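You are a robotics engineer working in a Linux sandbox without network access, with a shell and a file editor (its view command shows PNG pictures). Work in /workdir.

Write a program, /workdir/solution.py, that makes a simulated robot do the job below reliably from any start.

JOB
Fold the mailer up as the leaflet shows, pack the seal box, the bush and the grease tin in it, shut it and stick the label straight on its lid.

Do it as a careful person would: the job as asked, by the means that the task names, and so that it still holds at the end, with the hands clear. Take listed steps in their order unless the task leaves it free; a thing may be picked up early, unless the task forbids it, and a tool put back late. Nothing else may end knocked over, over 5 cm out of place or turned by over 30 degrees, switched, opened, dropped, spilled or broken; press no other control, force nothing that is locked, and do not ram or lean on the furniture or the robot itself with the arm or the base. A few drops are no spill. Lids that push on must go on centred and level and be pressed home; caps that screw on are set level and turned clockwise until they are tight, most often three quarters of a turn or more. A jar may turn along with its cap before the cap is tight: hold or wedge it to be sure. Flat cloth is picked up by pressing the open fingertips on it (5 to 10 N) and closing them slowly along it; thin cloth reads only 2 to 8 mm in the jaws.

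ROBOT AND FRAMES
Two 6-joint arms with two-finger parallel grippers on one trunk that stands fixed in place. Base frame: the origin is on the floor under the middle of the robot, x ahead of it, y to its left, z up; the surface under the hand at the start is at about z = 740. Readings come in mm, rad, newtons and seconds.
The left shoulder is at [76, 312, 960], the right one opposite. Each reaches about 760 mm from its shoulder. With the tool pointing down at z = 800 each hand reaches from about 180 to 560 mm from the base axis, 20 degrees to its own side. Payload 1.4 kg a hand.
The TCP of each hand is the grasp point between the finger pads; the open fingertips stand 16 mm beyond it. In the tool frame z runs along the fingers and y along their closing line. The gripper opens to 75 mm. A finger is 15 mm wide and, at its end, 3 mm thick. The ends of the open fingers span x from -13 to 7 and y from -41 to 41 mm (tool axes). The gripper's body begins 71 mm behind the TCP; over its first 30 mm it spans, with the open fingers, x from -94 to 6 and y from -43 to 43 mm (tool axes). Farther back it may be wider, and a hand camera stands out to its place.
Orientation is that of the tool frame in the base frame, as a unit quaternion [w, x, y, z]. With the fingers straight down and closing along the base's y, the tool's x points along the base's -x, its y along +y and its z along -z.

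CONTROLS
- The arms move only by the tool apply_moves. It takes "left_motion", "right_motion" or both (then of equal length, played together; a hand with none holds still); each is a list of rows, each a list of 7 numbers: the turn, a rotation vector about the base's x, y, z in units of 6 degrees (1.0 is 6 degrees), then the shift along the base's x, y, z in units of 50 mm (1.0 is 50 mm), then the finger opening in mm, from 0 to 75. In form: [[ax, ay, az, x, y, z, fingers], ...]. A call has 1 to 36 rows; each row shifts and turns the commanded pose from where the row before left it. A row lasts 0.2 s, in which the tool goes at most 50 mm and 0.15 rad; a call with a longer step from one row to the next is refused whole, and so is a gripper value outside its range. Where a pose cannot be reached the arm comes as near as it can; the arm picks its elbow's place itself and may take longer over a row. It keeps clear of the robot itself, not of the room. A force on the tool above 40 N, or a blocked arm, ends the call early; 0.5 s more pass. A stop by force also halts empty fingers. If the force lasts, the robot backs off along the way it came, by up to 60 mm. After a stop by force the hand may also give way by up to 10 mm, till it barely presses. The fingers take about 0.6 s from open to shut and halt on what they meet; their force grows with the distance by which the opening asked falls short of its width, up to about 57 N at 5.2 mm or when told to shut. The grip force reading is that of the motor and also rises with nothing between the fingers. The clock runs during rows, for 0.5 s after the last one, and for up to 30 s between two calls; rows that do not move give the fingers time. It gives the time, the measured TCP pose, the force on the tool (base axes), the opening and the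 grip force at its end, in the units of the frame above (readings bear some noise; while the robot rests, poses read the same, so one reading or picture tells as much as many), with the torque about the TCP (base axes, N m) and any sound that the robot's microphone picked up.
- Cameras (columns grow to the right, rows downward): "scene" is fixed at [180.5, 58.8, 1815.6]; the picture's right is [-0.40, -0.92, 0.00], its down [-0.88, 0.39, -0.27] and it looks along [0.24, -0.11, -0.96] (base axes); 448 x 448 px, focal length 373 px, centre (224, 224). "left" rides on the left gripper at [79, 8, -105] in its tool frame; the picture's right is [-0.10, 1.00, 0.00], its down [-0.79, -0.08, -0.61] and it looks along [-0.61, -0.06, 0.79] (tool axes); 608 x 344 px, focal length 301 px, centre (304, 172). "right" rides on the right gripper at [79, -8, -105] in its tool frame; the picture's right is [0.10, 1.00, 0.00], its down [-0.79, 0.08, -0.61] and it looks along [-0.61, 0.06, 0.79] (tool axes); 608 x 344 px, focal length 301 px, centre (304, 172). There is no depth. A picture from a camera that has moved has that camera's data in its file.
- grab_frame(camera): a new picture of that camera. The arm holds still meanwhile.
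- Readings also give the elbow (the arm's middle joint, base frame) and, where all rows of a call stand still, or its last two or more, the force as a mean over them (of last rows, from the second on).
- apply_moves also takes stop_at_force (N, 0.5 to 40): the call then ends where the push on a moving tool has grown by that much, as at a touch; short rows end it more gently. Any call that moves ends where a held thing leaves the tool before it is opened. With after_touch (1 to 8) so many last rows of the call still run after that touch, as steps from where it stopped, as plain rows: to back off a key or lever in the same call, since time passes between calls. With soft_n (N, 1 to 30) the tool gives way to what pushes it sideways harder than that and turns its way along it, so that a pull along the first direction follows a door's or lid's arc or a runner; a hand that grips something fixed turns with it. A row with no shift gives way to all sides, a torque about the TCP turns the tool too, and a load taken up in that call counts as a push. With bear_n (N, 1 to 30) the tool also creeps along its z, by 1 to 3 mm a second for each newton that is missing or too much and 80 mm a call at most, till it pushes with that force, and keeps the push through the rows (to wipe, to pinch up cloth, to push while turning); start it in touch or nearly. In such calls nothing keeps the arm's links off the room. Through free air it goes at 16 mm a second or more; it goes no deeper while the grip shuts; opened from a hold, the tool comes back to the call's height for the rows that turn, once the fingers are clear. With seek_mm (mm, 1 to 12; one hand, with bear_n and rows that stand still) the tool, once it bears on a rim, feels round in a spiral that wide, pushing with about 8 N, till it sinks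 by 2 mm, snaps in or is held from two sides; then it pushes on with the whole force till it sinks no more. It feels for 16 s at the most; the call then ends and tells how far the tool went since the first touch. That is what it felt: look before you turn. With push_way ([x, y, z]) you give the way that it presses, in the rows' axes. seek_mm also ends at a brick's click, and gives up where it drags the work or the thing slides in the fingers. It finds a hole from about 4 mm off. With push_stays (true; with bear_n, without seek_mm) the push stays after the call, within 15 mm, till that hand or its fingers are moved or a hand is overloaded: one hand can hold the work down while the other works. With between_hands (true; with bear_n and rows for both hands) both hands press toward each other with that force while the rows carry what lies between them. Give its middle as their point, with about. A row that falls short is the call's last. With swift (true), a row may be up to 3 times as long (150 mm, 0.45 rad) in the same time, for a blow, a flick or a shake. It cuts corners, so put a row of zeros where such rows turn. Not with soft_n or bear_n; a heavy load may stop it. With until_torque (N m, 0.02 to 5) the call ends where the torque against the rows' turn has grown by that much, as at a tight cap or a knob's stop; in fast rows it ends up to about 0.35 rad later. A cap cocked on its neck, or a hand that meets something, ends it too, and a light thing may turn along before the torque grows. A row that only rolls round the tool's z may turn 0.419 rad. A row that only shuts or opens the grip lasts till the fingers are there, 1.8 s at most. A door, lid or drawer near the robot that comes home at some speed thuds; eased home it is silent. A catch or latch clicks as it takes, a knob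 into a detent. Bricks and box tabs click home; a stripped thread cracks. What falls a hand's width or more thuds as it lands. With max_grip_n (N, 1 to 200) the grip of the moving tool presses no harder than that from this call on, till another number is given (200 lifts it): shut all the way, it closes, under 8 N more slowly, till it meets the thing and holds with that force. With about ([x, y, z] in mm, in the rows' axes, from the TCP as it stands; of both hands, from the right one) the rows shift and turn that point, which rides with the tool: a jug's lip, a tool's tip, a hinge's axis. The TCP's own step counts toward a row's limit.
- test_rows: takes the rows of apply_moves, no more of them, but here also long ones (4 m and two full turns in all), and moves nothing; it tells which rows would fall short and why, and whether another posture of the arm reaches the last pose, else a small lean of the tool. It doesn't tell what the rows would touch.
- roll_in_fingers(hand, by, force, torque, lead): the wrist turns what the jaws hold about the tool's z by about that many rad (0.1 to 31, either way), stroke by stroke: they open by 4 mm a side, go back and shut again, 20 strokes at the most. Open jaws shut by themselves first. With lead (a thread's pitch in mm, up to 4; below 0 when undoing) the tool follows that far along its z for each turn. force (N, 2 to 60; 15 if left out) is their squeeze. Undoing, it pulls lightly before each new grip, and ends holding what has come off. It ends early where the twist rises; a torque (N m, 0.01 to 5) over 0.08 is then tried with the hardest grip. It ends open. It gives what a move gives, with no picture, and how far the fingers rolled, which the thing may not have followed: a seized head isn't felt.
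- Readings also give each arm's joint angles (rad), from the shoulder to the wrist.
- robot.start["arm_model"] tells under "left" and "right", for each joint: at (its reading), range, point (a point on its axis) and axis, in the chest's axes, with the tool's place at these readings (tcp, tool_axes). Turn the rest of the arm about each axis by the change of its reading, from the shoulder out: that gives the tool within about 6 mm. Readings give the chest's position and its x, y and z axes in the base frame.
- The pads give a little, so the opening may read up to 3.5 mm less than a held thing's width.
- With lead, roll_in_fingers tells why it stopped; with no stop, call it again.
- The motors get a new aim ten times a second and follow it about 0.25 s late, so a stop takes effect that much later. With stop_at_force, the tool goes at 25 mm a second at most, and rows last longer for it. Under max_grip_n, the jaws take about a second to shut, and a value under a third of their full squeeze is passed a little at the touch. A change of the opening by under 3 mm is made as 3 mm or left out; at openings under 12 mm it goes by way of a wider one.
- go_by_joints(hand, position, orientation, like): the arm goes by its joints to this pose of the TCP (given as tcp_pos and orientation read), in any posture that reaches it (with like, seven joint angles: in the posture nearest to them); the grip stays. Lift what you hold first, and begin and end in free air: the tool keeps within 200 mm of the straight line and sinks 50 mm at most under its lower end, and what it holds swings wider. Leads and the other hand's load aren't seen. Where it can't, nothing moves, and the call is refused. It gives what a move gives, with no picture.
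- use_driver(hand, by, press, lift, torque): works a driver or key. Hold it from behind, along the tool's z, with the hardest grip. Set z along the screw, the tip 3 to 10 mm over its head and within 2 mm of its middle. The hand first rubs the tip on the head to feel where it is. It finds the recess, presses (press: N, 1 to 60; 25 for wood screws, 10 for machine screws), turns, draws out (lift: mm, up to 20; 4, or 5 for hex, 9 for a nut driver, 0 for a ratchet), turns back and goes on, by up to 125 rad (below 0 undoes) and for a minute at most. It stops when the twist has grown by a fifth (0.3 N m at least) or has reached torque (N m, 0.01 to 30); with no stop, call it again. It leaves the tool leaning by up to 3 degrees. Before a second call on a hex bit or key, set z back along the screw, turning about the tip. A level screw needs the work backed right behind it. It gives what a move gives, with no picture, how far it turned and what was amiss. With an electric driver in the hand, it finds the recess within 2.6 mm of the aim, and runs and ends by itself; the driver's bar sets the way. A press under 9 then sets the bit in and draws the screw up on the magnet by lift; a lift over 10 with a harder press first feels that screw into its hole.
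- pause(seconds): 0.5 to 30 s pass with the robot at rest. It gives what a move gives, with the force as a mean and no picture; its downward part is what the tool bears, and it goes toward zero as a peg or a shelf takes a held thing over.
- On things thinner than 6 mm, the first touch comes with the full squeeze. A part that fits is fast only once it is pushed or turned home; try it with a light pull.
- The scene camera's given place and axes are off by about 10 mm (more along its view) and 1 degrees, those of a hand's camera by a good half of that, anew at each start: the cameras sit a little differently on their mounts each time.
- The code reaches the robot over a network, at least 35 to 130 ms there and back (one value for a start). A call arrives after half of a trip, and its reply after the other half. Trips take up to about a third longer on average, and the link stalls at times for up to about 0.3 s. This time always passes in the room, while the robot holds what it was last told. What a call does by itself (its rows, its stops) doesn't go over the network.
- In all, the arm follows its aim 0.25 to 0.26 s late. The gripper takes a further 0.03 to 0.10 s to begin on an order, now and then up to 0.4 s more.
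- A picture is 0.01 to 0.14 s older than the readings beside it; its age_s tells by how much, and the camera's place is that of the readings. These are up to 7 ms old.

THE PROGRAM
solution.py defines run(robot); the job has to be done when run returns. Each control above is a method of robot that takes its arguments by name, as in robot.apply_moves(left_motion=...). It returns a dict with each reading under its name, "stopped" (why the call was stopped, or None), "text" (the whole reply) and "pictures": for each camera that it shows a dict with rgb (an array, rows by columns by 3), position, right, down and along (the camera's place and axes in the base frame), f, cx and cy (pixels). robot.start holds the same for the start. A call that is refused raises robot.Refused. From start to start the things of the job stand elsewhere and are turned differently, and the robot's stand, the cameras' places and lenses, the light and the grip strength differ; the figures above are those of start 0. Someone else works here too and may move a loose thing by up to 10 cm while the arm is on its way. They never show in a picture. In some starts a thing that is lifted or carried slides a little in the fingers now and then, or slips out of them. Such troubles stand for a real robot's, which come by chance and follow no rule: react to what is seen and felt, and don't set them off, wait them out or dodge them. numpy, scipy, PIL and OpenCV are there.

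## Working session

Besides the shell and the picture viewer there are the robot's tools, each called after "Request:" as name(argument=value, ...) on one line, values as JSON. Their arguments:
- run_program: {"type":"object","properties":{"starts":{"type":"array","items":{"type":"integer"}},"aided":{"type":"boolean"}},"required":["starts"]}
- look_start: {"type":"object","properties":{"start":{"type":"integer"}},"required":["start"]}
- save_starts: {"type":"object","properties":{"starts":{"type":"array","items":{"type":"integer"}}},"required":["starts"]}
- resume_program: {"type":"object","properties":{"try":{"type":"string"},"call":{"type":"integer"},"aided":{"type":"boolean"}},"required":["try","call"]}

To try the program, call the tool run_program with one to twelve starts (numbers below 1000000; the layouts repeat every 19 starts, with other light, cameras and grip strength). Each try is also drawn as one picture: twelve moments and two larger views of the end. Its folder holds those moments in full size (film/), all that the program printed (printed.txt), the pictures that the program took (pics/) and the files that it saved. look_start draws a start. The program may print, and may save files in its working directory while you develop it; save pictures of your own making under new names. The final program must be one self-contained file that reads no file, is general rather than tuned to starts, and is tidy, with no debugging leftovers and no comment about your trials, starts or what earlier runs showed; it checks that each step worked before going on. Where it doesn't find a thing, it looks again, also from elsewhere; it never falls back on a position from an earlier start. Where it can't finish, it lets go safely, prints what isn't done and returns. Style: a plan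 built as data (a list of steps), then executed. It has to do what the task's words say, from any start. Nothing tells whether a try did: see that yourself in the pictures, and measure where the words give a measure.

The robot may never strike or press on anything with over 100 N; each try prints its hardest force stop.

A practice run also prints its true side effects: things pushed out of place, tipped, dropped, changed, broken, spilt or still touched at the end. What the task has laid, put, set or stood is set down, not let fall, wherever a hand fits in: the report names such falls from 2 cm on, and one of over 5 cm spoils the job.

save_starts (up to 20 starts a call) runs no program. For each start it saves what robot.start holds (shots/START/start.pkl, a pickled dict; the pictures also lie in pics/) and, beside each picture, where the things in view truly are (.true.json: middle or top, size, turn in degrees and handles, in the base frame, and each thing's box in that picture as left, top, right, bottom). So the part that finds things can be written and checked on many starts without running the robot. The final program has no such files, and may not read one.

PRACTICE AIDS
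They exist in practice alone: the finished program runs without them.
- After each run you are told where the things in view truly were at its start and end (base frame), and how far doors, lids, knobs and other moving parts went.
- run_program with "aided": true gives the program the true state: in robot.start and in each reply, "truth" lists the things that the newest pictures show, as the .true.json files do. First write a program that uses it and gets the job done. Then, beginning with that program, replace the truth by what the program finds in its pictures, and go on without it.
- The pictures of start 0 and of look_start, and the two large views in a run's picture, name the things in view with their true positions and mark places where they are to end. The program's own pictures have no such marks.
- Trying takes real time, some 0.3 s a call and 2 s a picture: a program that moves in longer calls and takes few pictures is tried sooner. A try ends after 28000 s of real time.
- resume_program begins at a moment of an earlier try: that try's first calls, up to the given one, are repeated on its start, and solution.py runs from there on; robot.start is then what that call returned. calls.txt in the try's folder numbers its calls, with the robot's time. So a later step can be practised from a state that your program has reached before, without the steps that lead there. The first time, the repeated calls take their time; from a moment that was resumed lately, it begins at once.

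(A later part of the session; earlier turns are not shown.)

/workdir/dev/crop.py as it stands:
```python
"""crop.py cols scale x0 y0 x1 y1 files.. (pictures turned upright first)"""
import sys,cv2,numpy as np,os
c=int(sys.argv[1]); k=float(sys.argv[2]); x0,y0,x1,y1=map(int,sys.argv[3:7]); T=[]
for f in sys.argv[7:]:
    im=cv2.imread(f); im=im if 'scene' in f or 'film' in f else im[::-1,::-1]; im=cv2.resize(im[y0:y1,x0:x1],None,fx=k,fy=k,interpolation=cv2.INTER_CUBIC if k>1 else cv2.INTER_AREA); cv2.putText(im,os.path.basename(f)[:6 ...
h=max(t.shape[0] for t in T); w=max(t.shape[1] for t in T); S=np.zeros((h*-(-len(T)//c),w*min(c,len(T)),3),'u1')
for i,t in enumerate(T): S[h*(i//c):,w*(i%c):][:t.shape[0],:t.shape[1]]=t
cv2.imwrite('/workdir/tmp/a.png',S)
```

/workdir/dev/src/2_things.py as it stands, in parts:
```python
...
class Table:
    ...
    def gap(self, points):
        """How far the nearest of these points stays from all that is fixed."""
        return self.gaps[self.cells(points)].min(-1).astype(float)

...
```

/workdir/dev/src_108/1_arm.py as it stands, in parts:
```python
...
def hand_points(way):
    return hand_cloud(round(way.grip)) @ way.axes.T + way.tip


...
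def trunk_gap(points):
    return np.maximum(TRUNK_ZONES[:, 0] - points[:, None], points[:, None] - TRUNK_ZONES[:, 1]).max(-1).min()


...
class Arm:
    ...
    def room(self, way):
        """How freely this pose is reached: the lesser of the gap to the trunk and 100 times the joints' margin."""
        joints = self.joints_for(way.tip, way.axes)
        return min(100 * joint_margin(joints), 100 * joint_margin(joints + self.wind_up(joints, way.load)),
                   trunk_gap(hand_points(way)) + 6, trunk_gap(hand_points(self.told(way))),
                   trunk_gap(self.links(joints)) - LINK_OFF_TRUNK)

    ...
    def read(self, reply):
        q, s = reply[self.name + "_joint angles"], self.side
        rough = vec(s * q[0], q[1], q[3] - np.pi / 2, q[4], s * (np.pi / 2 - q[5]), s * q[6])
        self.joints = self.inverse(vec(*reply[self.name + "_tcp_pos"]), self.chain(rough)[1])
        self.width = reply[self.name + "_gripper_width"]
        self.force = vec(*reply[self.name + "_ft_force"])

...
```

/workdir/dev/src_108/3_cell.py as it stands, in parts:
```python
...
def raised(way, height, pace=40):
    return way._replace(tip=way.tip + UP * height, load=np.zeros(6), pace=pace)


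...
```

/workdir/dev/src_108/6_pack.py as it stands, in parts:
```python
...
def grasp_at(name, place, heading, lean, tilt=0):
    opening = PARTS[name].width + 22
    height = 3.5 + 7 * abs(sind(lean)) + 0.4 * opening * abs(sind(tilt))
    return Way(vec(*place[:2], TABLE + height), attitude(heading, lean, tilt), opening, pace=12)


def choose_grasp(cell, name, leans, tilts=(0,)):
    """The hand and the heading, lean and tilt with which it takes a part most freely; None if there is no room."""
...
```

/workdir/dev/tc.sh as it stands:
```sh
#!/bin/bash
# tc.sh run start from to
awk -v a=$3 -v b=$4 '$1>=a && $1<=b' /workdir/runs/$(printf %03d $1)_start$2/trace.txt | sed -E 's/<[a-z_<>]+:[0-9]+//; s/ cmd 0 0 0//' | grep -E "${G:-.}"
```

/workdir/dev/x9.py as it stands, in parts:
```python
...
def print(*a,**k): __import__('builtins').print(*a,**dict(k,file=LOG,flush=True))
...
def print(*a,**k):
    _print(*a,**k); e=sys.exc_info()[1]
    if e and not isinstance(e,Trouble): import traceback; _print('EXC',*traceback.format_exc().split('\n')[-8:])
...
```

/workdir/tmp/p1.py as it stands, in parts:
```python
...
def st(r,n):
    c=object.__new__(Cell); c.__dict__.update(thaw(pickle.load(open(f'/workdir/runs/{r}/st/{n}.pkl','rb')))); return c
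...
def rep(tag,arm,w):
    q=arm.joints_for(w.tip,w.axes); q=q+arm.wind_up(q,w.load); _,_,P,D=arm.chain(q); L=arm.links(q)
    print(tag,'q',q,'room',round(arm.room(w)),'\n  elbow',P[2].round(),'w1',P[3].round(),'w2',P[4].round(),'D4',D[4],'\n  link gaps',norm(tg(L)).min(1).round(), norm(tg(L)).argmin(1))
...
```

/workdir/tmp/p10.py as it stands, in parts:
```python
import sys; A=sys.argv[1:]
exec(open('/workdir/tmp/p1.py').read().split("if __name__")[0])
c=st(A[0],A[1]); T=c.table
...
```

```bash
cd /workdir; cat dev/src/6_pack.py
```

```text
# ---------------------------------------------------------------- the parts

def column(points, top):
    return np.concatenate([np.c_[points, np.full(len(points), TABLE + z)] for z in np.linspace(4, top, 2 + int(top) // 25)])


def part_rim(name, place):
    """Points round a part's footprint."""
    if name != "seal box":
        return ring(place, PARTS[name].size[1] / 2)
    return place[:2] + (ring(vec(0, 0), 50).clip((-35, -23), (35, 23)) @ rz(place[2])[:2, :2].T)


def obstacles(cell, without=None):
    """Points on the mailer and the loose parts."""
    loose = [column(part_rim(name, place), 18) for name, place in cell.parts.items() if name != without]
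    card = cell.mailer.surface(10)
    return np.concatenate(loose + [card[card[:, 2] > TABLE + 6]])


def grasp_at(name, place, heading, lean, tilt=0):
    opening = PARTS[name].width + 22
    height = 3.5 + 7 * abs(sind(lean)) + 0.4 * opening * abs(sind(tilt))
    return Way(vec(*place[:2], TABLE + height), attitude(heading, lean, tilt), opening, pace=12)


def choose_grasp(cell, name, leans, tilts=(0,)):
    """The hand and the heading, lean and tilt with which it takes a part most freely; None if there is no room."""
    place, points, options = cell.parts[name], obstacles(cell, name), []
    headings = place[2] % 180 + vec(0, 180) if name == "seal box" else np.arange(45, 316, 15)
    side = LEFT if place[1] > -60 else RIGHT
    for pose in product(headings, leans, tilts):
        grasp = grasp_at(name, place, *pose)
        room = min(cell.arms[side].room(grasp), cell.arms[side].room(raised(grasp, 45)), 3 * hand_gap(grasp, points),
                   2 * cell.table.gap(hand_points(grasp)))
        options.append((min(room, 30) - 0.02 * abs(pose[0] - 195) - 0.05 * abs(pose[1] - 20) - abs(pose[2]), room, pose))
    _, room, pose = max(options)
    return (side, pose) if room > 6 else None


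def sight_part(cell, name, side):
    """Where this hand's camera sees a part lying on the table; None if it does not."""
    return spot_part(name, [cell.view(side)], lambda middle: cell.table.gap(vec((*middle, TABLE))) > 10)


def look_at_part(cell, name, side, pose):
    """Looks at a part from as steeply above as the arm allows. Tells whether it still lies where it did."""
    place, (heading, lean, tilt) = cell.parts[name], pose
    hovers = [withdrawn(grasp_at(name, place, heading, angle, slant), 85)
              for slant in (tilt, 2 * tilt) for angle in np.linspace(min(lean, 0), lean, 4)]
    cell.travel({side: max(hovers, key=lambda way: min(cell.arms[side].room(way), 10))}, still=1)
    seen = sight_part(cell, name, side)
    cell.parts[name] = find_part(cell, name) if seen is None else seen
    return seen is not None and norm(seen[:2] - place[:2]) < 25 and (name != "seal box" or abs(wrap(seen[2] - place[2], 180)) < 12)


def find_part(cell, name):
    """Looks for a part all over the table."""
    for side in LEFT, RIGHT:
        for way in lookouts(side)[::-1]:
            if hand_gap(way, obstacles(cell)) > 45:
                cell.travel({side: way}, still=1)
                place = sight_part(cell, name, side)
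                if place is not None:
                    return place
    raise Trouble(f"the {name} is not to be seen")


def lift(cell, name, side, pose):
    """Grips a part and lifts it a little. Tells whether it has come along."""
    place, (heading, lean, tilt) = cell.parts[name], pose
    grasp = grasp_at(name, place, heading + wrap(place[2] - heading, 180) * (name == "seal box"), lean, tilt)
    cell.move({side: [raised(grasp, 30, 20)]}, free=True)
    cell.move({side: [raised(grasp, 28), grasp]}, still=1)
    cell.move({side: [grasp._replace(grip=0)]}, still=8, grip_force=PARTS[name].force)
    cell.held_part = side, name, grasp
    if cell.grips(side, name):
        cell.move({side: [raised(grasp._replace(grip=0), 35, 12)]}, free=True)
    if not cell.grips(side, name):
        cell.move({side: [grasp._replace(grip=0)] + [grasp] * 4 + [withdrawn(grasp, 45)]}, grip_force=200)
    return bool(cell.held_part)


def pick(cell, name, leans, tilts=(0,)):
    """Takes a part off the table. Returns the hand with its heading, lean and tilt, or None if there is no room."""
    for _ in range(8):
        choice = choose_grasp(cell, name, leans, tilts)
        if choice is None:
            return None
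        cell.park(-choice[0])
        if look_at_part(cell, name, *choice) and lift(cell, name, *choice):
            del cell.parts[name]
            return choice
    raise Trouble(f"the {name} is not to be got hold of")


def set_down(cell, side, way, height):
    """Lowers what a hand holds from this height till it stands, lets go and rises again."""
    arm = cell.arms[side]
    held = way._replace(grip=0)
    cell.move({side: [raised(held, height, 20)]}, free=True)
    cell.move({side: [raised(held, height - 2), raised(held, 12, 10), raised(held, -2, 4)]}, still=1)
    cell.held_part = None
    loose = raised(way, -1, 10)._replace(grip=arm.width + 9)
    cell.move({side: [loose] * 4 + [raised(loose, 25, 10), raised(loose, height + 15, 20)]}, grip_force=200)


def put_in(cell, name, side=LEFT):
    """Sets the held part down in its place in the mailer."""
    part = PARTS[name]
    height = grasp_at(name, (0, 0), 0, part.lean).tip[2] - TABLE + CARD

    def target(frame, v=part.place[1]):
        return frame.way((part.place[0] * frame.sign, v, height), attitude(-90, part.lean), 0)

    cell.travel({side: raised(target(cell.side(side), -25), 125)}, still=1)
    if cell.grips(side, name):
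        set_down(cell, side, target(cell.aim(side)), 78)


def distance_to(spots, points):
    return norm(spots[:, None, :2] - points[:, :2]).min(1, initial=500)


def move_aside(cell, name):
    """Moves a part to where it is out of the way and easy to take for packing."""
    choice = pick(cell, name, range(-55, 51, 15), (0, -7, 7, -11, 11))
    if choice is None:
        raise Trouble(f"there is no room to take the {name}")
    side, (_, lean, tilt) = choice
    arm, spots = cell.arms[side], block(np.arange(260, 561, 20), -side * np.arange(160, 581, 20), (TABLE,))
    rooms = np.min([distance_to(spots, cell.keep_clear) - 55, distance_to(spots, obstacles(cell)) - 60,
                    cell.table.gap(spots[:, None]) - 55, cell.table.behind_edge(spots) - 60], 0)
    merits, options = rooms.clip(max=30) - 0.03 * norm(spots[:, :2] - (430, -330 * side)), []
    for k, heading in product(np.argsort(-merits)[:120], 180 - side * vec(0, 25)):
        room = min(arm.room(raised(grasp_at(name, spots[k], heading, *pose), height))
                   for pose in ((lean, tilt), (PARTS[name].lean, 0)) for height in (0, 60))
        options.append((merits[k] + 3 * min(room, 20), *spots[k, :2], heading))
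    place = vec(*max(options)[1:])
    way = grasp_at(name, place, place[2], lean, tilt)._replace(grip=0)
    cell.travel({side: raised(way, 40, 25)}, still=1)
    if cell.grips(side, name):
        set_down(cell, side, way, 30)
    else:
        place = find_part(cell, name)
    cell.parts[name] = place


def pack(cell, name):
    for _ in range(3):
        choice = pick(cell, name, (PARTS[name].lean,))
        if choice:
            return put_in(cell, name, choice[0])
        move_aside(cell, name)


def packed(cell, name):
    """Whether the part is seen in the mailer. If it has got lost on its way there, it is looked for."""
    if sum(area_inside(name, cell.mailer, view) for view in cell.views) > 0.45 * PARTS[name].width ** 2:
        cell.parts.pop(name, None)
    elif name not in cell.parts:
        place = find_part(cell, name)
        if (np.abs((place - cell.mailer.place)[:2] @ cell.mailer.axes[:2, :2]) > (85, 54)).any():
            cell.parts[name] = place
    return name not in cell.parts
```

```bash
cd /workdir; W=170 dev/lg.py 111 82:0:584 | grep -E "aside|raised|bush|tight|!!" | head; dev/tc.sh 111 82 515 575 | cut -c1-130 | head -70; ls runs/111_start82/v | awk -F_ '$1>=515 && $1<=560' | tr '\n' ' '
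```

```text
56 detour l 1 move_aside 0.4
60 aside seal box [429 317 81] [560 340 205]
67 detour l 1 move_aside 0.4
71 aside grease tin [308 232 135] [300 520 180]
!! 403 [heard: click, click, stopped in row 11 (right hand): held thing left tool
517 travel:11 R at 169 -82 214 err 0 4 -1 F -2 1 0 w 75 g 0
517 travel:11 L at -131 -85 216 err -1 1 1 F 1 1 1 w 73 g 0
518 travel:11 R at 507 -181 192 err 1 1 2 F 0 -2 -1 w 0 g 44
519 travel:11 L at -191 -166 57 err 1 0 -1 F 1 1 0 w 48 g 0
521 lift:4 L at -194 -232 38 err -1 0 -1 F 1 0 0 w 48 g 0
522 lift:5 L at -192 -230 39 err 1 2 30 F -2 -4 -13 w 48 g 0
523 lift:6 L at -194 -231 41 err 0 1 32 F 1 -4 -14 w 0 g 0
524 lift:11 L at -183 -191 42 err 8 4 7 F -1 3 -1 w 48 g 0
525 travel:11 R at 506 -182 190 err 0 0 0 F -1 -1 0 w 0 g 45
526 travel:11 L at -188 -160 58 err 0 2 0 F 0 0 0 w 48 g 0
528 lift:4 L at -193 -232 39 err 0 -1 0 F 0 -2 0 w 48 g 0
529 lift:5 L at -193 -230 40 err 0 2 30 F -2 -4 -14 w 48 g 0
530 lift:6 L at -195 -231 41 err -2 1 32 F 0 -4 -14 w 0 g 45
531 lift:11 L at -188 -190 42 err 2 5 7 F 0 1 -1 w 48 g 0
532 travel:11 R at 506 -182 190 err 0 0 0 F 1 0 0 w 0 g 44
533 travel:11 L at -186 -164 59 err 1 -2 1 F 0 1 -1 w 48 g 0
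535 lift:4 L at -194 -231 40 err 0 1 0 F 0 -1 1 w 48 g 0
536 lift:5 L at -193 -230 39 err 1 2 30 F -3 -3 -14 w 48 g 0
537 lift:6 L at -195 -231 41 err -1 1 32 F 0 -4 -13 w 0 g 10
538 lift:11 L at -187 -193 37 err 3 3 2 F 0 0 0 w 48 g 0
539 travel:11 R at 506 -182 190 err 0 0 0 F 0 0 0 w 0 g 44
540 travel:11 L at -186 -162 58 err 2 1 0 F 0 1 0 w 48 g 0
542 lift:4 L at -194 -232 40 err -1 -1 1 F 0 -1 1 w 48 g 0
543 lift:5 L at -193 -230 39 err 0 1 30 F -2 -2 -14 w 48 g 0
544 lift:6 L at -196 -231 42 err -3 1 32 F -2 -4 -13 w 0 g 44
545 lift:11 L at -186 -193 39 err 4 2 4 F 0 3 -1 w 48 g 0
546 travel:11 R at 505 -183 190 err -1 -1 0 F 0 -1 -1 w 0 g 45
547 travel:11 L at -187 -162 59 err 0 1 1 F 0 1 0 w 48 g 0
549 lift:4 L at -193 -233 39 err 1 -1 0 F 0 -1 2 w 48 g 0
550 lift:5 L at -192 -231 40 err 1 1 30 F -2 -4 -15 w 48 g 0
551 lift:6 L at -194 -232 42 err -1 0 33 F 0 -3 -12 w 0 g 44
552 lift:11 L at -185 -192 37 err 5 3 2 F 0 1 -1 w 48 g 0
553 travel:11 R at 505 -183 190 err -1 -1 0 F 0 0 0 w 0 g 45
554 travel:11 L at -188 -161 57 err -1 2 -1 F 0 1 -1 w 48 g 0
556 lift:4 L at -194 -232 39 err -1 -1 0 F 0 -3 1 w 48 g 0
557 lift:5 L at -192 -230 40 err 1 1 31 F -1 -3 -13 w 48 g 0
558 lift:6 L at -195 -231 42 err -1 0 33 F -3 -2 -13 w 0 g 15
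559 lift:11 L at -185 -192 39 err 5 3 4 F 0 -1 0 w 48 g 0
560 travel:11 R at 506 -183 190 err 0 -1 0 F 2 1 0 w 0 g 45
561 travel:11 L at -186 -164 58 err 2 -2 0 F 0 1 0 w 48 g 0
563 lift:4 L at -193 -232 40 err 0 0 0 F 1 -2 2 w 48 g 0
564 lift:5 L at -192 -229 40 err 1 3 31 F -2 -2 -15 w 48 g 0
565 lift:6 L at -195 -230 41 err -1 2 32 F -1 -3 -12 w 1 g 0
566 lift:11 L at -186 -187 40 err 4 8 5 F 0 1 -2 w 48 g 0
567 travel:11 R at 506 -183 190 err 0 -1 0 F -1 -1 1 w 0 g 45
568 travel:11 L at -187 -160 58 err 1 2 0 F 0 0 0 w 48 g 0
570 lift:4 L at -193 -232 39 err 0 -1 -1 F -1 -1 0 w 48 g 0
571 lift:5 L at -193 -229 40 err 1 2 31 F -1 -2 -13 w 48 g 0
572 lift:6 L at -196 -230 41 err -2 1 32 F 0 -3 -14 w 0 g 45
573 lift:11 L at -190 -189 41 err 0 6 6 F 1 2 -1 w 48 g 0
574 back_off:15 L at -191 -187 43 err -1 2 2 F 0 0 0 w 48 g 0
575 back_off:15 L at -191 -187 43 err -1 2 2 F -1 1 1 w 66 g 0
515.pkl 515_left.png 516.pkl 516_scene.png 520.pkl 520_left.png 527.pkl 527_left.png 534.pkl 534_left.png 541.pkl 541_left.png 548.pkl 548_left.png 555.pkl 555_left.png 
```

```bash
cd /workdir; cat dev/src/2_things.py
```

```text
# ---------------------------------------------------------------- the parts, the label and the table

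# A part: the test for its colour, the height and size of what has that colour, its width in the jaws,
# and its place in the mailer with the hand's lean there.
Part = namedtuple("Part", "colour height size width force place lean")
PARTS = {
    "seal box": Part(lambda warm, yellow: (warm < -0.05) & (yellow < -0.16), 17, (59, 28), 46, 8, (37, 4), 36),
    "grease tin": Part(lambda warm, yellow: (warm < -0.2) & (yellow > 0.2), 15, (48, 47), 47, 13, (-38, 18), 39),
    "bush": Part(lambda warm, yellow: (warm > -0.08) & (yellow > 0.44), 7.5, (37, 33), 26, 15, (-11, -24), 20),
}
LABEL_SIZE, FEEDER_HEIGHT = (90, 70), 75
MAP_CORNER, MAP_SIZE = vec(100, -700), (750, 1400)


def wood(view):
    warm, yellow = chroma(view.rgb)
    return (warm > 0.02) & (warm < 0.3) & (yellow > 0.11) & (yellow < 0.5)


def from_above(view, image, height):
    """An image of this view laid on a level plane, at 1 px per mm with x to the right; nan where it is not seen."""
    lens = np.array([[view.focal, 0, view.centre[0]], [0, view.focal, view.centre[1]], [0, 0, 1]])
    plane = np.c_[np.eye(3)[:, :2], vec(*MAP_CORNER, TABLE + height) - view.place]
    steep = view.rays(np.indices(image.shape)[::-1].reshape(2, -1).T)[:, 2].reshape(image.shape) < -0.3
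    return cv2.warpPerspective(np.where(steep & ~view.hidden, image, np.nan).astype(np.float32), lens @ view.axes.T @ plane,
                               MAP_SIZE, flags=cv2.INTER_LINEAR | cv2.WARP_INVERSE_MAP, borderValue=np.nan)


def disc(size):
    return cv2.getStructuringElement(cv2.MORPH_ELLIPSE, (size, size))


def opened(mask, size):
    return cv2.morphologyEx(mask.astype(np.uint8), cv2.MORPH_OPEN, disc(size))


def patches(plan, size):
    """The wholly seen patches of a mask from above, holes filled and spurs cut off: middle, heading and sides."""
    def outlines(mask):
        found = cv2.findContours(mask, cv2.RETR_LIST, cv2.CHAIN_APPROX_NONE)[0]
        return [outline for outline in found if 0.3 < -cv2.contourArea(outline, True) / np.prod(size) < 2]

    mask = cv2.morphologyEx((plan > 0.5).astype(np.uint8), cv2.MORPH_CLOSE, disc(5))
    mask = cv2.drawContours(np.zeros_like(mask), outlines(mask), -1, 1, cv2.FILLED)
    mask = opened(mask, size[1] // 7 * 2 + 1)
    unseen = cv2.dilate(np.isnan(plan).astype(np.uint8), disc(5))
    for outline in outlines(mask):
        if unseen[outline[:, 0, 1], outline[:, 0, 0]].mean() < 0.05:
            _, sides, angle = cv2.minAreaRect(outline)
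            moments = cv2.moments(cv2.convexHull(outline))
            yield (MAP_CORNER + vec(moments["m10"], moments["m01"]) / moments["m00"],
                   angle + 90 * (sides[1] > sides[0]), vec(max(sides), min(sides)) + 0.5)


def ring(middle, radius):
    angles = np.arange(0, 360, 10)
    return middle[:2] + radius * np.c_[cosd(angles), sind(angles)]


def spot_part(name, views, possible=lambda middle: True):
    """Where a part lies, by the view that shows it best: x, y and the heading of its long side; None if none does."""
    part, found = PARTS[name], []
    for view in views:
        ground = from_above(view, wood(view) | (view.blueness[1] == 1), part.height)
        for middle, heading, sides in patches(from_above(view, part.colour(*chroma(view.rgb)), part.height), part.size):
            around = sample(ground, ring(middle, part.size[0] / 2 + 20) - MAP_CORNER, 0)
            misfit, sight = np.abs(sides / part.size - 1).max(), np.r_[middle, TABLE] - view.place
            if misfit < 0.33 and np.nansum(around) > 0.4 * np.isfinite(around).sum() + 1 and possible(middle):
                found.append((norm(sight) ** 2 / -sight[2] * (0.15 + misfit), vec(*middle, heading)))
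    return min(found, key=lambda entry: entry[0])[1] if found else None


def area_inside(name, mailer, view):
    """How many square mm of a part's top the view shows within the open mailer, where the light is bluer."""
    part, (warm, yellow) = PARTS[name], chroma(view.rgb)
    pale = (abs(warm) < 0.2) & (abs(yellow + 0.07) < 0.18) & (view.rgb.min(2) > 60) & (view.blueness[1] == 0)
    mask = pale if name == "seal box" else part.colour(warm, yellow + 0.18 * (warm < -0.2))
    points = block(np.arange(-78, 79, 2), np.arange(-48, 49, 2), (CARD + part.height,)) @ mailer.axes.T + mailer.origin
    points = points[mailer.depth(view.place, unit(points - view.place)) > norm(points - view.place)]
    return 4 * np.nansum(sample(opened(mask, 2), view.project(points), 0))


def spot_label(views):
    """Where the views best show a white label on a dark feeder amid bare wood: x, y and turn; None if nowhere."""
    def masks(view):
        bare = wood(view)
        red, _, blue = np.median(view.rgb[bare], 0) if bare.any() else (0, 0, 255)
        return (view.rgb.min(2) > min(1.35 * blue, 240),
                (view.rgb[..., 0] < 0.7 * red) & ~bare & (view.blueness[1] != 1), bare)

    plans = np.array([[from_above(view, mask, FEEDER_HEIGHT)[::4, ::4].copy() for mask in masks(view)] for view in views])
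    shares, found = np.nansum(plans, 0) / (np.isfinite(plans).sum(0) + 0.2), []
    for turn in range(-145, -34, 5):
        u, v = np.moveaxis((np.indices((81, 81)).T - 40) * 4 @ rz(turn)[:2, :2], 2, 0)
        label = (abs(u) < 35) & (abs(v) < 45)
        zones = label, (abs(u) < 55) & (abs(v - 38) < 55) & ~label, abs(np.hypot(u, v - 30) - 115) < 10
        merit = np.prod([cv2.filter2D(share, -1, zone / zone.sum()) for share, zone in zip(shares, zones)], 0)
        _, best, _, spot = cv2.minMaxLoc(merit)
        found.append((best, *(MAP_CORNER + 4 * vec(*spot)), turn))
    merit, *place = max(found)
    return vec(*place) if merit > 0.1 else None


def fit_label(view, middle, axes):
    """By how much (x, y, turn) the label is seen off this pose, and the share of its outline that bears it out."""
    unprinted = cv2.morphologyEx(view.rgb, cv2.MORPH_CLOSE, disc(7)) + 8.0
    white, tint = np.where(view.hidden, np.nan, unprinted.min(2)), np.log(unprinted[..., 0] / unprinted[..., 2])
    half = vec(*LABEL_SIZE[::-1], 0) / 2
    normals = np.repeat([(1, 0, 0), (0, 1, 0), (-1, 0, 0), (0, -1, 0)], 16, 0)
    tangents = np.cross(UP, normals)
    rim = (normals + tangents * np.tile(np.linspace(-0.85, 0.85, 16), 4)[:, None]) * half
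    within = view.project(middle + 0.6 * rim @ axes.T)
    neutral = abs(tint - np.nanmedian(np.r_[sample(tint, within), 0]).clip(-0.25, 0.25)) < 0.15
    paper = white > np.where(neutral, 0.5, 0.75) * np.nanpercentile(np.r_[sample(white, within), 100], 80)
    x = np.zeros(3)

    def project(points, x):
        return view.project(middle + (*x[:2], 0) + points @ (rz(x[2]) @ axes).T)

    for reach in (24, 12, 6, 3):
        pixels, across = outward(lambda points: project(points, x), rim, tangents, normals)
        found, drop = find_edges(white, paper, pixels, across, reach)
        good = np.nan_to_num(drop) > 0.2
        x = least_squares(lambda x: np.r_[((project(rim, x) - found) * across).sum(1)[good], x * 0.05],
                          x, loss="cauchy", f_scale=reach / 4).x
    return x, good.mean()


def feeder_points(label, front):
    """Points that fill the feeder under a label at this place, from this far along the label on."""
    points = block(np.arange(-58, 59, 3), np.arange(front, 95, 3), np.arange(FEEDER_HEIGHT, 40, -5))
    return points @ rz(label[2]).T + (*label[:2], TABLE)


class Table:
    """What is fixed about the work: the table's front edge, all that stands on it, and the robot's trunk."""

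    GRID = 5

    def __init__(self, views, loose, label):
        """Maps where the views show no bare wood, but for the `loose` points, which belong to the job's things."""
        plan = reduce(np.fmax, (from_above(view, wood(view), 0) for view in views))
        bare = opened(plan > 0.5, 15) > 0
        covered = np.zeros(bare.shape, np.uint8)
        for point in (loose - MAP_CORNER).astype(int).tolist():
            cv2.circle(covered, point, 22, 1, cv2.FILLED)
        lines = np.arange(250, MAP_SIZE[1] - 250)
        first = bare[lines].argmax(1)
        edge = (np.c_[first, lines] + MAP_CORNER)[bare[lines, first] & (covered[lines, first] == 0)]
        self.edge = least_squares(lambda line: np.polyval(line, edge[:, 1]) - edge[:, 0], (0, np.median(edge[:, 0])),
                                  loss="cauchy", f_scale=5).x
        inward = self.behind_edge(np.indices(MAP_SIZE).T + MAP_CORNER)
        taken = opened(np.isfinite(plan) & ~bare & (covered == 0) & (inward > 10), 25)
        depth = cv2.distanceTransform(taken, cv2.DIST_L2, 5)[::self.GRID, ::self.GRID].T
        heights = np.arange(0, 300, self.GRID)
        solid = heights < np.maximum(1.5 * depth, (depth > 0) * (FEEDER_HEIGHT + 2))[..., None]
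        self.shape = np.array(solid.shape)
        for zone in TRUNK_ZONES:
            solid[tuple(slice(low, high + 1) for low, high in self.cells(zone))] = True
        solid[self.cells(feeder_points(label, -LABEL_SIZE[0] / 2))] = True
        self.gaps = (distance_transform_edt(~solid) * self.GRID).clip(0, 99).astype(np.uint8)

    def cells(self, points):
        cells = ((points - (*MAP_CORNER, TABLE)) / self.GRID + 0.5).clip(0, self.shape - 1).astype(int)
        return tuple(np.moveaxis(cells, -1, 0))

    def gap(self, points):
        """How far the nearest of these points stays from all that is fixed."""
        return self.gaps[self.cells(points)].min(-1).astype(float)

    def behind_edge(self, points):
        return points[..., 0] - np.polyval(self.edge, points[..., 1])
```

```bash
cd /workdir; cat dev/src/1_arm.py
```

```text
"""Fold a roll-end mailer, pack three parts in it, shut it and label it.

Lengths are in mm, forces in N and angles in degrees, but for the arms' joints (rad).
The mailer's own frame has its origin under the middle of its floor, u to the right,
v toward the lid and z up. Moves are written for its right side and mirrored for the left.
"""
import re
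from collections import defaultdict, namedtuple
from contextlib import contextmanager, suppress
from copy import copy, deepcopy
from functools import cached_property, lru_cache, partial, reduce
from itertools import product

import cv2
import numpy as np
from scipy.ndimage import distance_transform_edt, map_coordinates
from scipy.optimize import least_squares
from scipy.sparse.csgraph import shortest_path
from scipy.spatial import ConvexHull, KDTree
from scipy.spatial.transform import Rotation

TABLE = 740.0
RIGHT, LEFT = 1, -1
NAME = {RIGHT: "right", LEFT: "left"}


class Trouble(Exception):
    """A step did not go as it should."""


# ---------------------------------------------------------------- geometry

def vec(*values):
    return np.array(values, float)


UP = vec(0, 0, 1)


def sind(angle):
    return np.sin(np.radians(angle))


def cosd(angle):
    return np.cos(np.radians(angle))


def rx(angle):
    c, s = cosd(angle), sind(angle)
    return np.array([[1, 0, 0], [0, c, -s], [0, s, c]])


def ry(angle):
    c, s = cosd(angle), sind(angle)
    return np.array([[c, 0, s], [0, 1, 0], [-s, 0, c]])


def rz(angle):
    c, s = cosd(angle), sind(angle)
    return np.array([[c, -s, 0], [s, c, 0], [0, 0, 1]])


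def rotation(vector):
    return Rotation.from_rotvec(vector, degrees=True).as_matrix()


def turn_of(matrix):
    return Rotation.from_matrix(matrix).as_rotvec(degrees=True)


def norm(vectors):
    return np.linalg.norm(vectors, axis=-1)


def unit(vectors):
    return vectors / (norm(vectors)[..., None] + 1e-9)


def wrap(angle, period=360):
    return (angle + period / 2) % period - period / 2


def attitude(head, lean=0, tilt=0):
    """Tool axes, fingers down, with the camera's side facing the heading `head`.

    `lean` moves the wrist toward that heading, `tilt` to the right of it, where the tool's +y is.
    """
    return rz(head) @ ry(lean) @ rx(tilt) @ np.diag([1.0, -1, -1])


# ---------------------------------------------------------------- arms

# A waypoint: the point between the fingertips, the tool's axes, the opening,
# the wrench that the tool is to exert there, and the mm per row on the way to it.
Way = namedtuple("Way", "tip axes grip load pace", defaults=(np.zeros(6), 40))

TIP = vec(0, 0, 16)
FLANGE = vec(166.3, 0, -44)
TOOL_ON_FLANGE = np.array([[0, 0, 1.0], [0, 1, 0], [-1, 0, 0]])
JOINT_RANGE = np.array([[-2.58, 2.58], [-1.535, 2.059], [-1.30, 1.483],
                        [-1.535, 1.535], [-1.535, 1.535], [-2.059, 2.059]])
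JOINT_STIFFNESS = vec(80, 60, 60, 12, 12, 10)
JOINT_LAG = np.radians([0.1, 0.3, 0.17, 0.3, 0.3, 0.2])
LINK_WEIGHTS = vec(1.5, 1, 0.45, 0.4, 0.7) * 9.81e-3
# Errors of an arm: joint offsets, sag per N m, and the camera's shift and turn on its mount.
ERROR_MEAN = np.r_[np.zeros(6), 0, 0.05, 0.17, 0.8, 0.5, 0, np.zeros(6)]
ERROR_SPREAD = np.r_[1.5, 1.5, 2, 3, 2, 2, 0.01, 0.08, 0.12, 0.3, 0.3, 0.01, 6, 5, 6, 0.6, 0.6, 0.6]
# Cross-sections of a finger from its end to its root: z, least x, thickness.
FINGER = [(16, -7, 3), (-12, -31, 9), (-57, -93, 21)]


def block(xs, ys, zs):
    return np.array(list(product(xs, ys, zs)), float)


TRUNK = block((0, 155), (-400, 400), (797, 848))
# The boxes round the trunk's shelf and the arms' columns that the robot keeps its hands out of.
TRUNK_ZONES = vec([(0, -440, 787), (164, 440, 858)], [(0, 235, 850), (128, 365, 1020)], [(0, -365, 850), (128, -235, 1020)])
LINK_RADIUS, LINK_OFF_TRUNK = 36, 52


def hand_parts(grip):
    """Corners of the hand's convex parts in tool axes, from the point between the fingertips."""
    sections = [block((x, 7), (grip / 2, grip / 2 + thick), (z,)) for z, x, thick in FINGER]
    finger = [np.r_[a, b] for a, b in zip(sections, sections[1:])]
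    parts = finger + [part * (1, -1, 1) for part in finger]
    half = max(43, grip / 2 + 22)
    parts += [block((-94, 7), (-half, half), (-57, -100)), block((-77, -11), (-33, 33), (-100, -200)),
              block((70, 104), (-21, 21), (-102, -136))]
    return [part - TIP for part in parts]


def filled(corners, steps):
    """Points on the lines between any two corners."""
    first, second = corners[np.array(np.triu_indices(len(corners), 1))]
    return np.concatenate([corners] + [first + (second - first) * k / steps for k in range(1, steps)])


@lru_cache
def hand_cloud(grip):
    return np.unique(np.concatenate([filled(part, 4) for part in hand_parts(grip)]), axis=0)


def hand_points(way):
    return hand_cloud(round(way.grip)) @ way.axes.T + way.tip


@lru_cache
def hand_planes(grip):
    return [np.unique(ConvexHull(part).equations.round(4), axis=0) for part in hand_parts(grip)]


def hand_gap(way, points):
    """How far the hand stays from these points, up to 50 mm."""
    local = (points - way.tip) @ way.axes
    local = local[norm(local - (0, 0, -100)) < 200]
    return min((local @ planes[:, :3].T + planes[:, 3]).max(1).min(initial=50) for planes in hand_planes(round(way.grip)))


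def trunk_gap(points):
    return np.maximum(TRUNK_ZONES[:, 0] - points[:, None], points[:, None] - TRUNK_ZONES[:, 1]).max(-1).min()


def joint_margin(joints):
    """How far the joints are from their limits; a stretched elbow counts as nearer, as it gains little reach."""
    margins = np.minimum(joints - JOINT_RANGE[:, 0], JOINT_RANGE[:, 1] - joints)
    return np.minimum(margins.min(-1), 0.7 * (joints[..., 2] - JOINT_RANGE[2, 0]) ** 2)


class Arm:
    """One arm: its kinematics, its calibrated errors and what it was last told."""

    def __init__(self, side, start):
        self.side, self.name = side, NAME[side]
        self.shoulder = vec(60, -300 * side, 960)
        self.errors, self.most_force = ERROR_MEAN.copy(), 30
        self.read(start)
        self.restart()
        picture = start["pictures"][self.name]
        tcp, axes = self.sent
        self.camera_place = axes.T @ (picture["position"] - tcp)
        self.camera_axes = rotation(turn_of(axes.T @ np.c_[picture["right"], picture["down"], picture["along"]]))

    def chain(self, joints):
        """The TCP, the tool's axes, and a point and the direction of each joint's axis."""
        offsets = [(0, 0, 0), (20, 0, 0), (0, 0, 264), (245, 0, 60), (74, 0, 0), (0, 0, 0)]
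        point, axes, points, directions = self.shoulder, np.eye(3), [], []
        for offset, axis, angle in zip(offsets, (2, 1, 1, 1, 2, 0), np.degrees(joints)):
            point = point + axes @ offset
            points.append(point)
            directions.append(axes[:, axis])
            axes = axes @ (rx, ry, rz)[axis](angle)
        return point + axes @ FLANGE, axes @ TOOL_ON_FLANGE, np.array(points), np.array(directions)

    def inverse(self, tcp, axes):
        """The joints for a pose of the TCP, or for an array of poses."""
        flange = axes @ TOOL_ON_FLANGE.T
        x, y, z = np.moveaxis(tcp - flange @ FLANGE - self.shoulder, -1, 0)
        swing, flange = np.arctan2(y, x), np.moveaxis(flange, (-2, -1), (0, 1))
        ahead = np.cos(swing) * flange[0] + np.sin(swing) * flange[1]
        aside = np.cos(swing) * flange[1] - np.sin(swing) * flange[0]
        pitch = np.arctan2(-flange[2, 0], ahead[0])
        out, up = np.hypot(x, y) - 20 - 74 * np.cos(pitch), z + 74 * np.sin(pitch)
        forearm = np.hypot(245, 60)
        bend = np.arccos(np.clip((out ** 2 + up ** 2 - 264 ** 2 - forearm ** 2) / (2 * 264 * forearm), -1, 1))
        shoulder = np.arctan2(out, up) - np.arctan2(forearm * np.sin(bend), 264 + forearm * np.cos(bend))
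        elbow = bend - np.arctan2(245, 60)
        return np.stack([swing, shoulder, elbow, pitch - shoulder - elbow,
                         np.arcsin(np.clip(aside[0], -1, 1)), np.arctan2(-aside[2], aside[1])], -1)

    def gravity(self, joints):
        _, axes, points, directions = self.chain(joints)
        centres = np.r_[(points[1:4] + points[2:5]) / 2, points[4] + np.outer((20, 75), axes[:, 2])]
        arms = np.array([LINK_WEIGHTS[j - 1:] @ (centres[j - 1:] - points[j]) for j in range(1, 6)])
        return np.r_[0, arms[:, 0] * directions[1:, 1] - arms[:, 1] * directions[1:, 0]]

    def deflection(self, torques, errors):
        return np.radians(errors[:6] + errors[6:12] * torques)

    def joints_for(self, tip, axes):
        """The joint readings at which the fingertips truly have this pose."""
        true = joints = self.inverse(tip - axes @ TIP, axes)
        for _ in range(2):
            joints = true - self.deflection(self.gravity(joints), self.errors)
        return joints

    def pose(self, joints=None):
        """Where the fingertips truly are at these joint readings (default: the present ones)."""
        joints = self.joints if joints is None else joints
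        tcp, axes = self.chain(joints + self.deflection(self.gravity(joints), self.errors))[:2]
        return tcp + axes @ TIP, axes

    def links(self, joints):
        """The middles of balls that fill the forearm and the wrist with its motor."""
        _, _, points, directions = self.chain(joints)
        return np.r_[np.linspace(points[2], points[3], 7)[2:], np.linspace(points[3], points[4], 3)[1:],
                     points[4] + np.outer((30, 60), directions[4])]

    def body(self, way):
        """Points on the hand, the wrist and the forearm at this waypoint."""
        balls = self.links(self.joints_for(way.tip, way.axes))[:, None] + LINK_RADIUS * unit(block(*[(-1, 0, 1)] * 3))
        return np.r_[hand_points(way), balls.reshape(-1, 3)]

    def room(self, way):
        """How freely this pose is reached: the lesser of the gap to the trunk and 100 times the joints' margin."""
        joints = self.joints_for(way.tip, way.axes)
        return min(100 * joint_margin(joints), 100 * joint_margin(joints + self.wind_up(joints, way.load)),
                   trunk_gap(hand_points(way)) + 6, trunk_gap(hand_points(self.told(way))),
                   trunk_gap(self.links(joints)) - LINK_OFF_TRUNK)

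    def link_gap(self, way, points):
        """How far the forearm and the wrist stay from these points, up to 50 mm."""
        return (norm(self.links(self.joints_for(way.tip, way.axes))[:, None] - points) - LINK_RADIUS).min(initial=50)

    def told(self, way):
        """The pose that the robot is told for this waypoint, and which it keeps clear of its trunk as if wide open."""
        joints = self.joints_for(way.tip, way.axes)
        tcp, axes = self.chain(joints + self.wind_up(joints, way.load))[:2]
        return Way(tcp + axes @ TIP, axes, 75)

    def camera(self, joints, torques, errors):
        tcp, axes = self.chain(joints + self.deflection(torques, errors))[:2]
        place, camera_axes = self.mount(errors)
        return tcp + axes @ place, axes @ camera_axes

    def mount(self, errors):
        return self.camera_place + errors[12:15], self.camera_axes @ rotation(errors[15:18])

    def read(self, reply):
        q, s = reply[self.name + "_joint angles"], self.side
        rough = vec(s * q[0], q[1], q[3] - np.pi / 2, q[4], s * (np.pi / 2 - q[5]), s * q[6])
        self.joints = self.inverse(vec(*reply[self.name + "_tcp_pos"]), self.chain(rough)[1])
        self.width = reply[self.name + "_gripper_width"]
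        self.force = vec(*reply[self.name + "_ft_force"])

    def restart(self):
        """Takes the measured pose as the commanded one, as the robot does after a stop."""
        self.aim, self.lag, self.load = self.joints, np.zeros(6), np.zeros(6)
        self.sent = self.chain(self.joints)[:2]
        self.goal = Way(*self.pose(), self.goal.grip if hasattr(self, "goal") else min(self.width, 75))

    def trim(self):
        """In free air: makes the next row correct most of what the arm fell short by."""
        miss = self.aim - self.joints
        share = 1.0 if np.abs(miss).max() > 0.02 else 0.6
        self.sent = self.chain(self.aim + self.lag - share * miss)[:2]

    def sample(self, ways, by_joints=False):
        """The path through these waypoints as (joints, opening, wrench), one for each row."""
        samples, last, joints = [], self.goal, self.aim
        for way in ways:
            turn = turn_of(way.axes @ last.axes.T)
            end = self.joints_for(way.tip, way.axes)
            if by_joints:
                between = [self.chain(joints + (end - joints) * k)[:2] for k in np.linspace(0, 1, 9)]
                length = 8 * max(norm(b[0] - a[0]) for a, b in zip(between, between[1:]))
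                angle = 8 * max(norm(turn_of(b[1] @ a[1].T)) for a, b in zip(between, between[1:]))
            else:
                length, angle = norm(way.tip - last.tip), norm(turn)
            count = int(np.ceil(max(1, length / way.pace, angle / min(6.5, way.pace / 3),
                                    norm((way.load - last.load)[:3]) / 3)))
            for k in np.arange(1, count + 1) / count:
                step = joints + (end - joints) * k if by_joints else self.joints_for(
                    last.tip + (way.tip - last.tip) * k, rotation(turn * k) @ last.axes)
                samples.append((step, last.grip + (way.grip - last.grip) * k,
                                last.load + (way.load - last.load) * k))
            last, joints = way, end
        return samples

    def levers(self, joints):
        """The joints' torques for each unit of a wrench at the fingertips."""
        tcp, axes, points, directions = self.chain(joints)
        return np.c_[np.cross(directions, (tcp + axes @ TIP - points) / 1000), directions]

    def wind_up(self, joints, load):
        """How far the soft joints must be told to go on for the tool to exert this wrench."""
        return self.levers(joints) @ load / JOINT_STIFFNESS

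    def shortfall(self):
        return self.goal.tip - self.pose()[0]

    def lacking_force(self):
        """The further force that would bring the fingertips to their goal."""
        levers = self.levers(self.joints)[:, :3]
        return np.linalg.solve(1000 * levers.T / JOINT_STIFFNESS @ levers + np.eye(3), self.shortfall())

    def row(self, joints, grip, load):
        self.lag = np.clip(self.lag + 2 * (joints - self.aim), -JOINT_LAG, JOINT_LAG)
        self.aim, self.load = joints, load * min(1, self.most_force / (norm(load[:3]) + 1e-9))
        tcp, axes = self.chain(joints + self.lag + self.wind_up(joints, self.load))[:2]
        turn, shift = turn_of(axes @ self.sent[1].T), tcp - self.sent[0]
        share = min(1, 8.5 / (norm(turn) + 1e-9), 49.5 / (norm(shift) + 1e-9))
        self.sent = self.sent[0] + shift * share, rotation(turn * share) @ self.sent[1]
        return [float(x) for x in (*(turn * share / 6), *(shift * share / 50), np.clip(grip, 0, 75))]
```

```bash
cd /workdir; cat tmp/p1.py | head -30; sed -n 519,526p runs/111_start82/calls.txt | cut -c1-300; ls runs/111_start82 runs/111_start82/film; python3 dev/crop.py 2 1.5 0 0 608 448 runs/111_start82/v/516_scene.png runs/111_start82/v/520_left.png
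```

```text
import sys; sys.argv=['x']
exec(open('/workdir/solution.py').read())
from builtins import print
np.set_printoptions(suppress=True,precision=2,linewidth=200)
def st(r,n):
    c=object.__new__(Cell); c.__dict__.update(thaw(pickle.load(open(f'/workdir/runs/{r}/st/{n}.pkl','rb')))); return c
def tg(p): return np.maximum(TRUNK_ZONES[:, 0] - p[:,None], p[:,None] - TRUNK_ZONES[:, 1]).clip(0)
def rep(tag,arm,w):
    q=arm.joints_for(w.tip,w.axes); q=q+arm.wind_up(q,w.load); _,_,P,D=arm.chain(q); L=arm.links(q)
    print(tag,'q',q,'room',round(arm.room(w)),'\n  elbow',P[2].round(),'w1',P[3].round(),'w2',P[4].round(),'D4',D[4],'\n  link gaps',norm(tg(L)).min(1).round(), norm(tg(L)).argmin(1))
if __name__=='__main__':
  c=st('084_start4',640); g=label_grasp(c); print(g, c.label)
  m,g=flattest(c,label_goal(c.mailer),LID_HEIGHT,*g[:2]); print(m,g)
  a=c.arms[RIGHT]; w=label_way(label_goal(c.mailer),g,65); rep('lay',a,w); w2=withdrawn(raised(w,8),22); rep('clear',a,w2); rep('up',a,raised(w2,45))
  f=c.side(RIGHT); rep('at657',a,w._replace(tip=f.origin+f.turn@vec(22,-42,76)))
  c=st('084_start6',851); g=label_grasp(c); print(g,c.label); a=c.arms[RIGHT]; p=label_way(c.label,g,FEEDER_HEIGHT,26)
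  for k in (24,11,0): rep(f'pinch-{k}',a,withdrawn(p,k))
519 1050.0 s apply_moves
520 1050.2 s grab_frame
521 1051.7 s apply_moves
522 1053.3 s apply_moves
523 1058.8 s apply_moves
524 1061.2 s apply_moves
525 1063.5 s apply_moves
526 1065.8 s apply_moves
runs/111_start82:
calls.txt
film
film.png
log.txt
pics
printed.txt
solution.py
st
trace.txt
v

runs/111_start82/film:
00_0s.png
01_81s.png
02_188s.png
03_364s.png
04_590s.png
05_726s.png
06_900s.png
07_1155s.png
08_1425s.png
09_1642s.png
10_1812s.png
11_1966s.png
```

View /workdir/tmp/a.png

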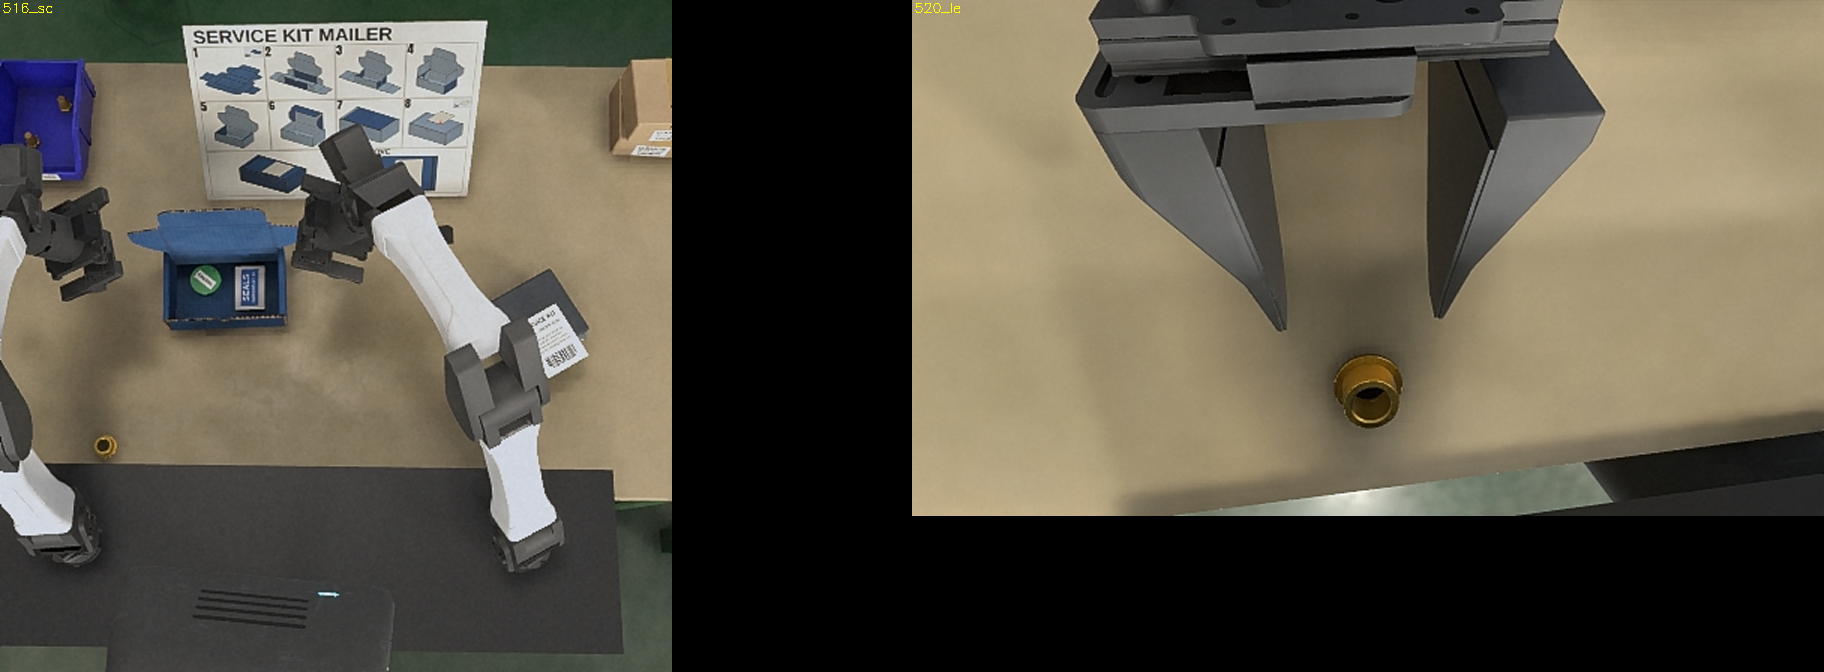

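```bash
cd /workdir; ls runs/111_start82/st | sort -n | tr '\n' ' '; cat > tmp/q1.py <<'E'
exec(open('/workdir/tmp/p1.py').read().split("if __name")[0])
c=st('111_start82',516); print(c.parts,c.mailer.place)
s,pose=choose_grasp(c,'bush',(20,)); print(s,pose); a=c.arms[s]
g=grasp_at('bush',c.parts['bush'],*pose)
for h in (0,30): 
    w=raised(g,h); rep(h,a,w); P=hand_points(w); print(P.min(0),P.max(0),trunk_gap(P))
for hd in range(45,316,15):
    g=grasp_at('bush',c.parts['bush'],hd,20); print(hd,round(a.room(g)),round(trunk_gap(hand_points(g))),c.table.gap(hand_points(g)),end=' | ')
E
python3 tmp/q1.py
```

```text
49.pkl 102.pkl 133.pkl 152.pkl 183.pkl 214.pkl 242.pkl 263.pkl 284.pkl 318.pkl 339.pkl 379.pkl 416.pkl 442.pkl 476.pkl 496.pkl 516.pkl 583.pkl 663.pkl 733.pkl 803.pkl 886.pkl 953.pkl {'bush': array([178.15, 316.78,  90.  ])} [429.61 139.32 -85.26]Traceback (most recent call last):
  File "/workdir/tmp/q1.py", line 3, in <module>
    s,pose=choose_grasp(c,'bush',(20,)); print(s,pose); a=c.arms[s]
    ^^^^^^
TypeError: cannot unpack non-iterable NoneType object
```

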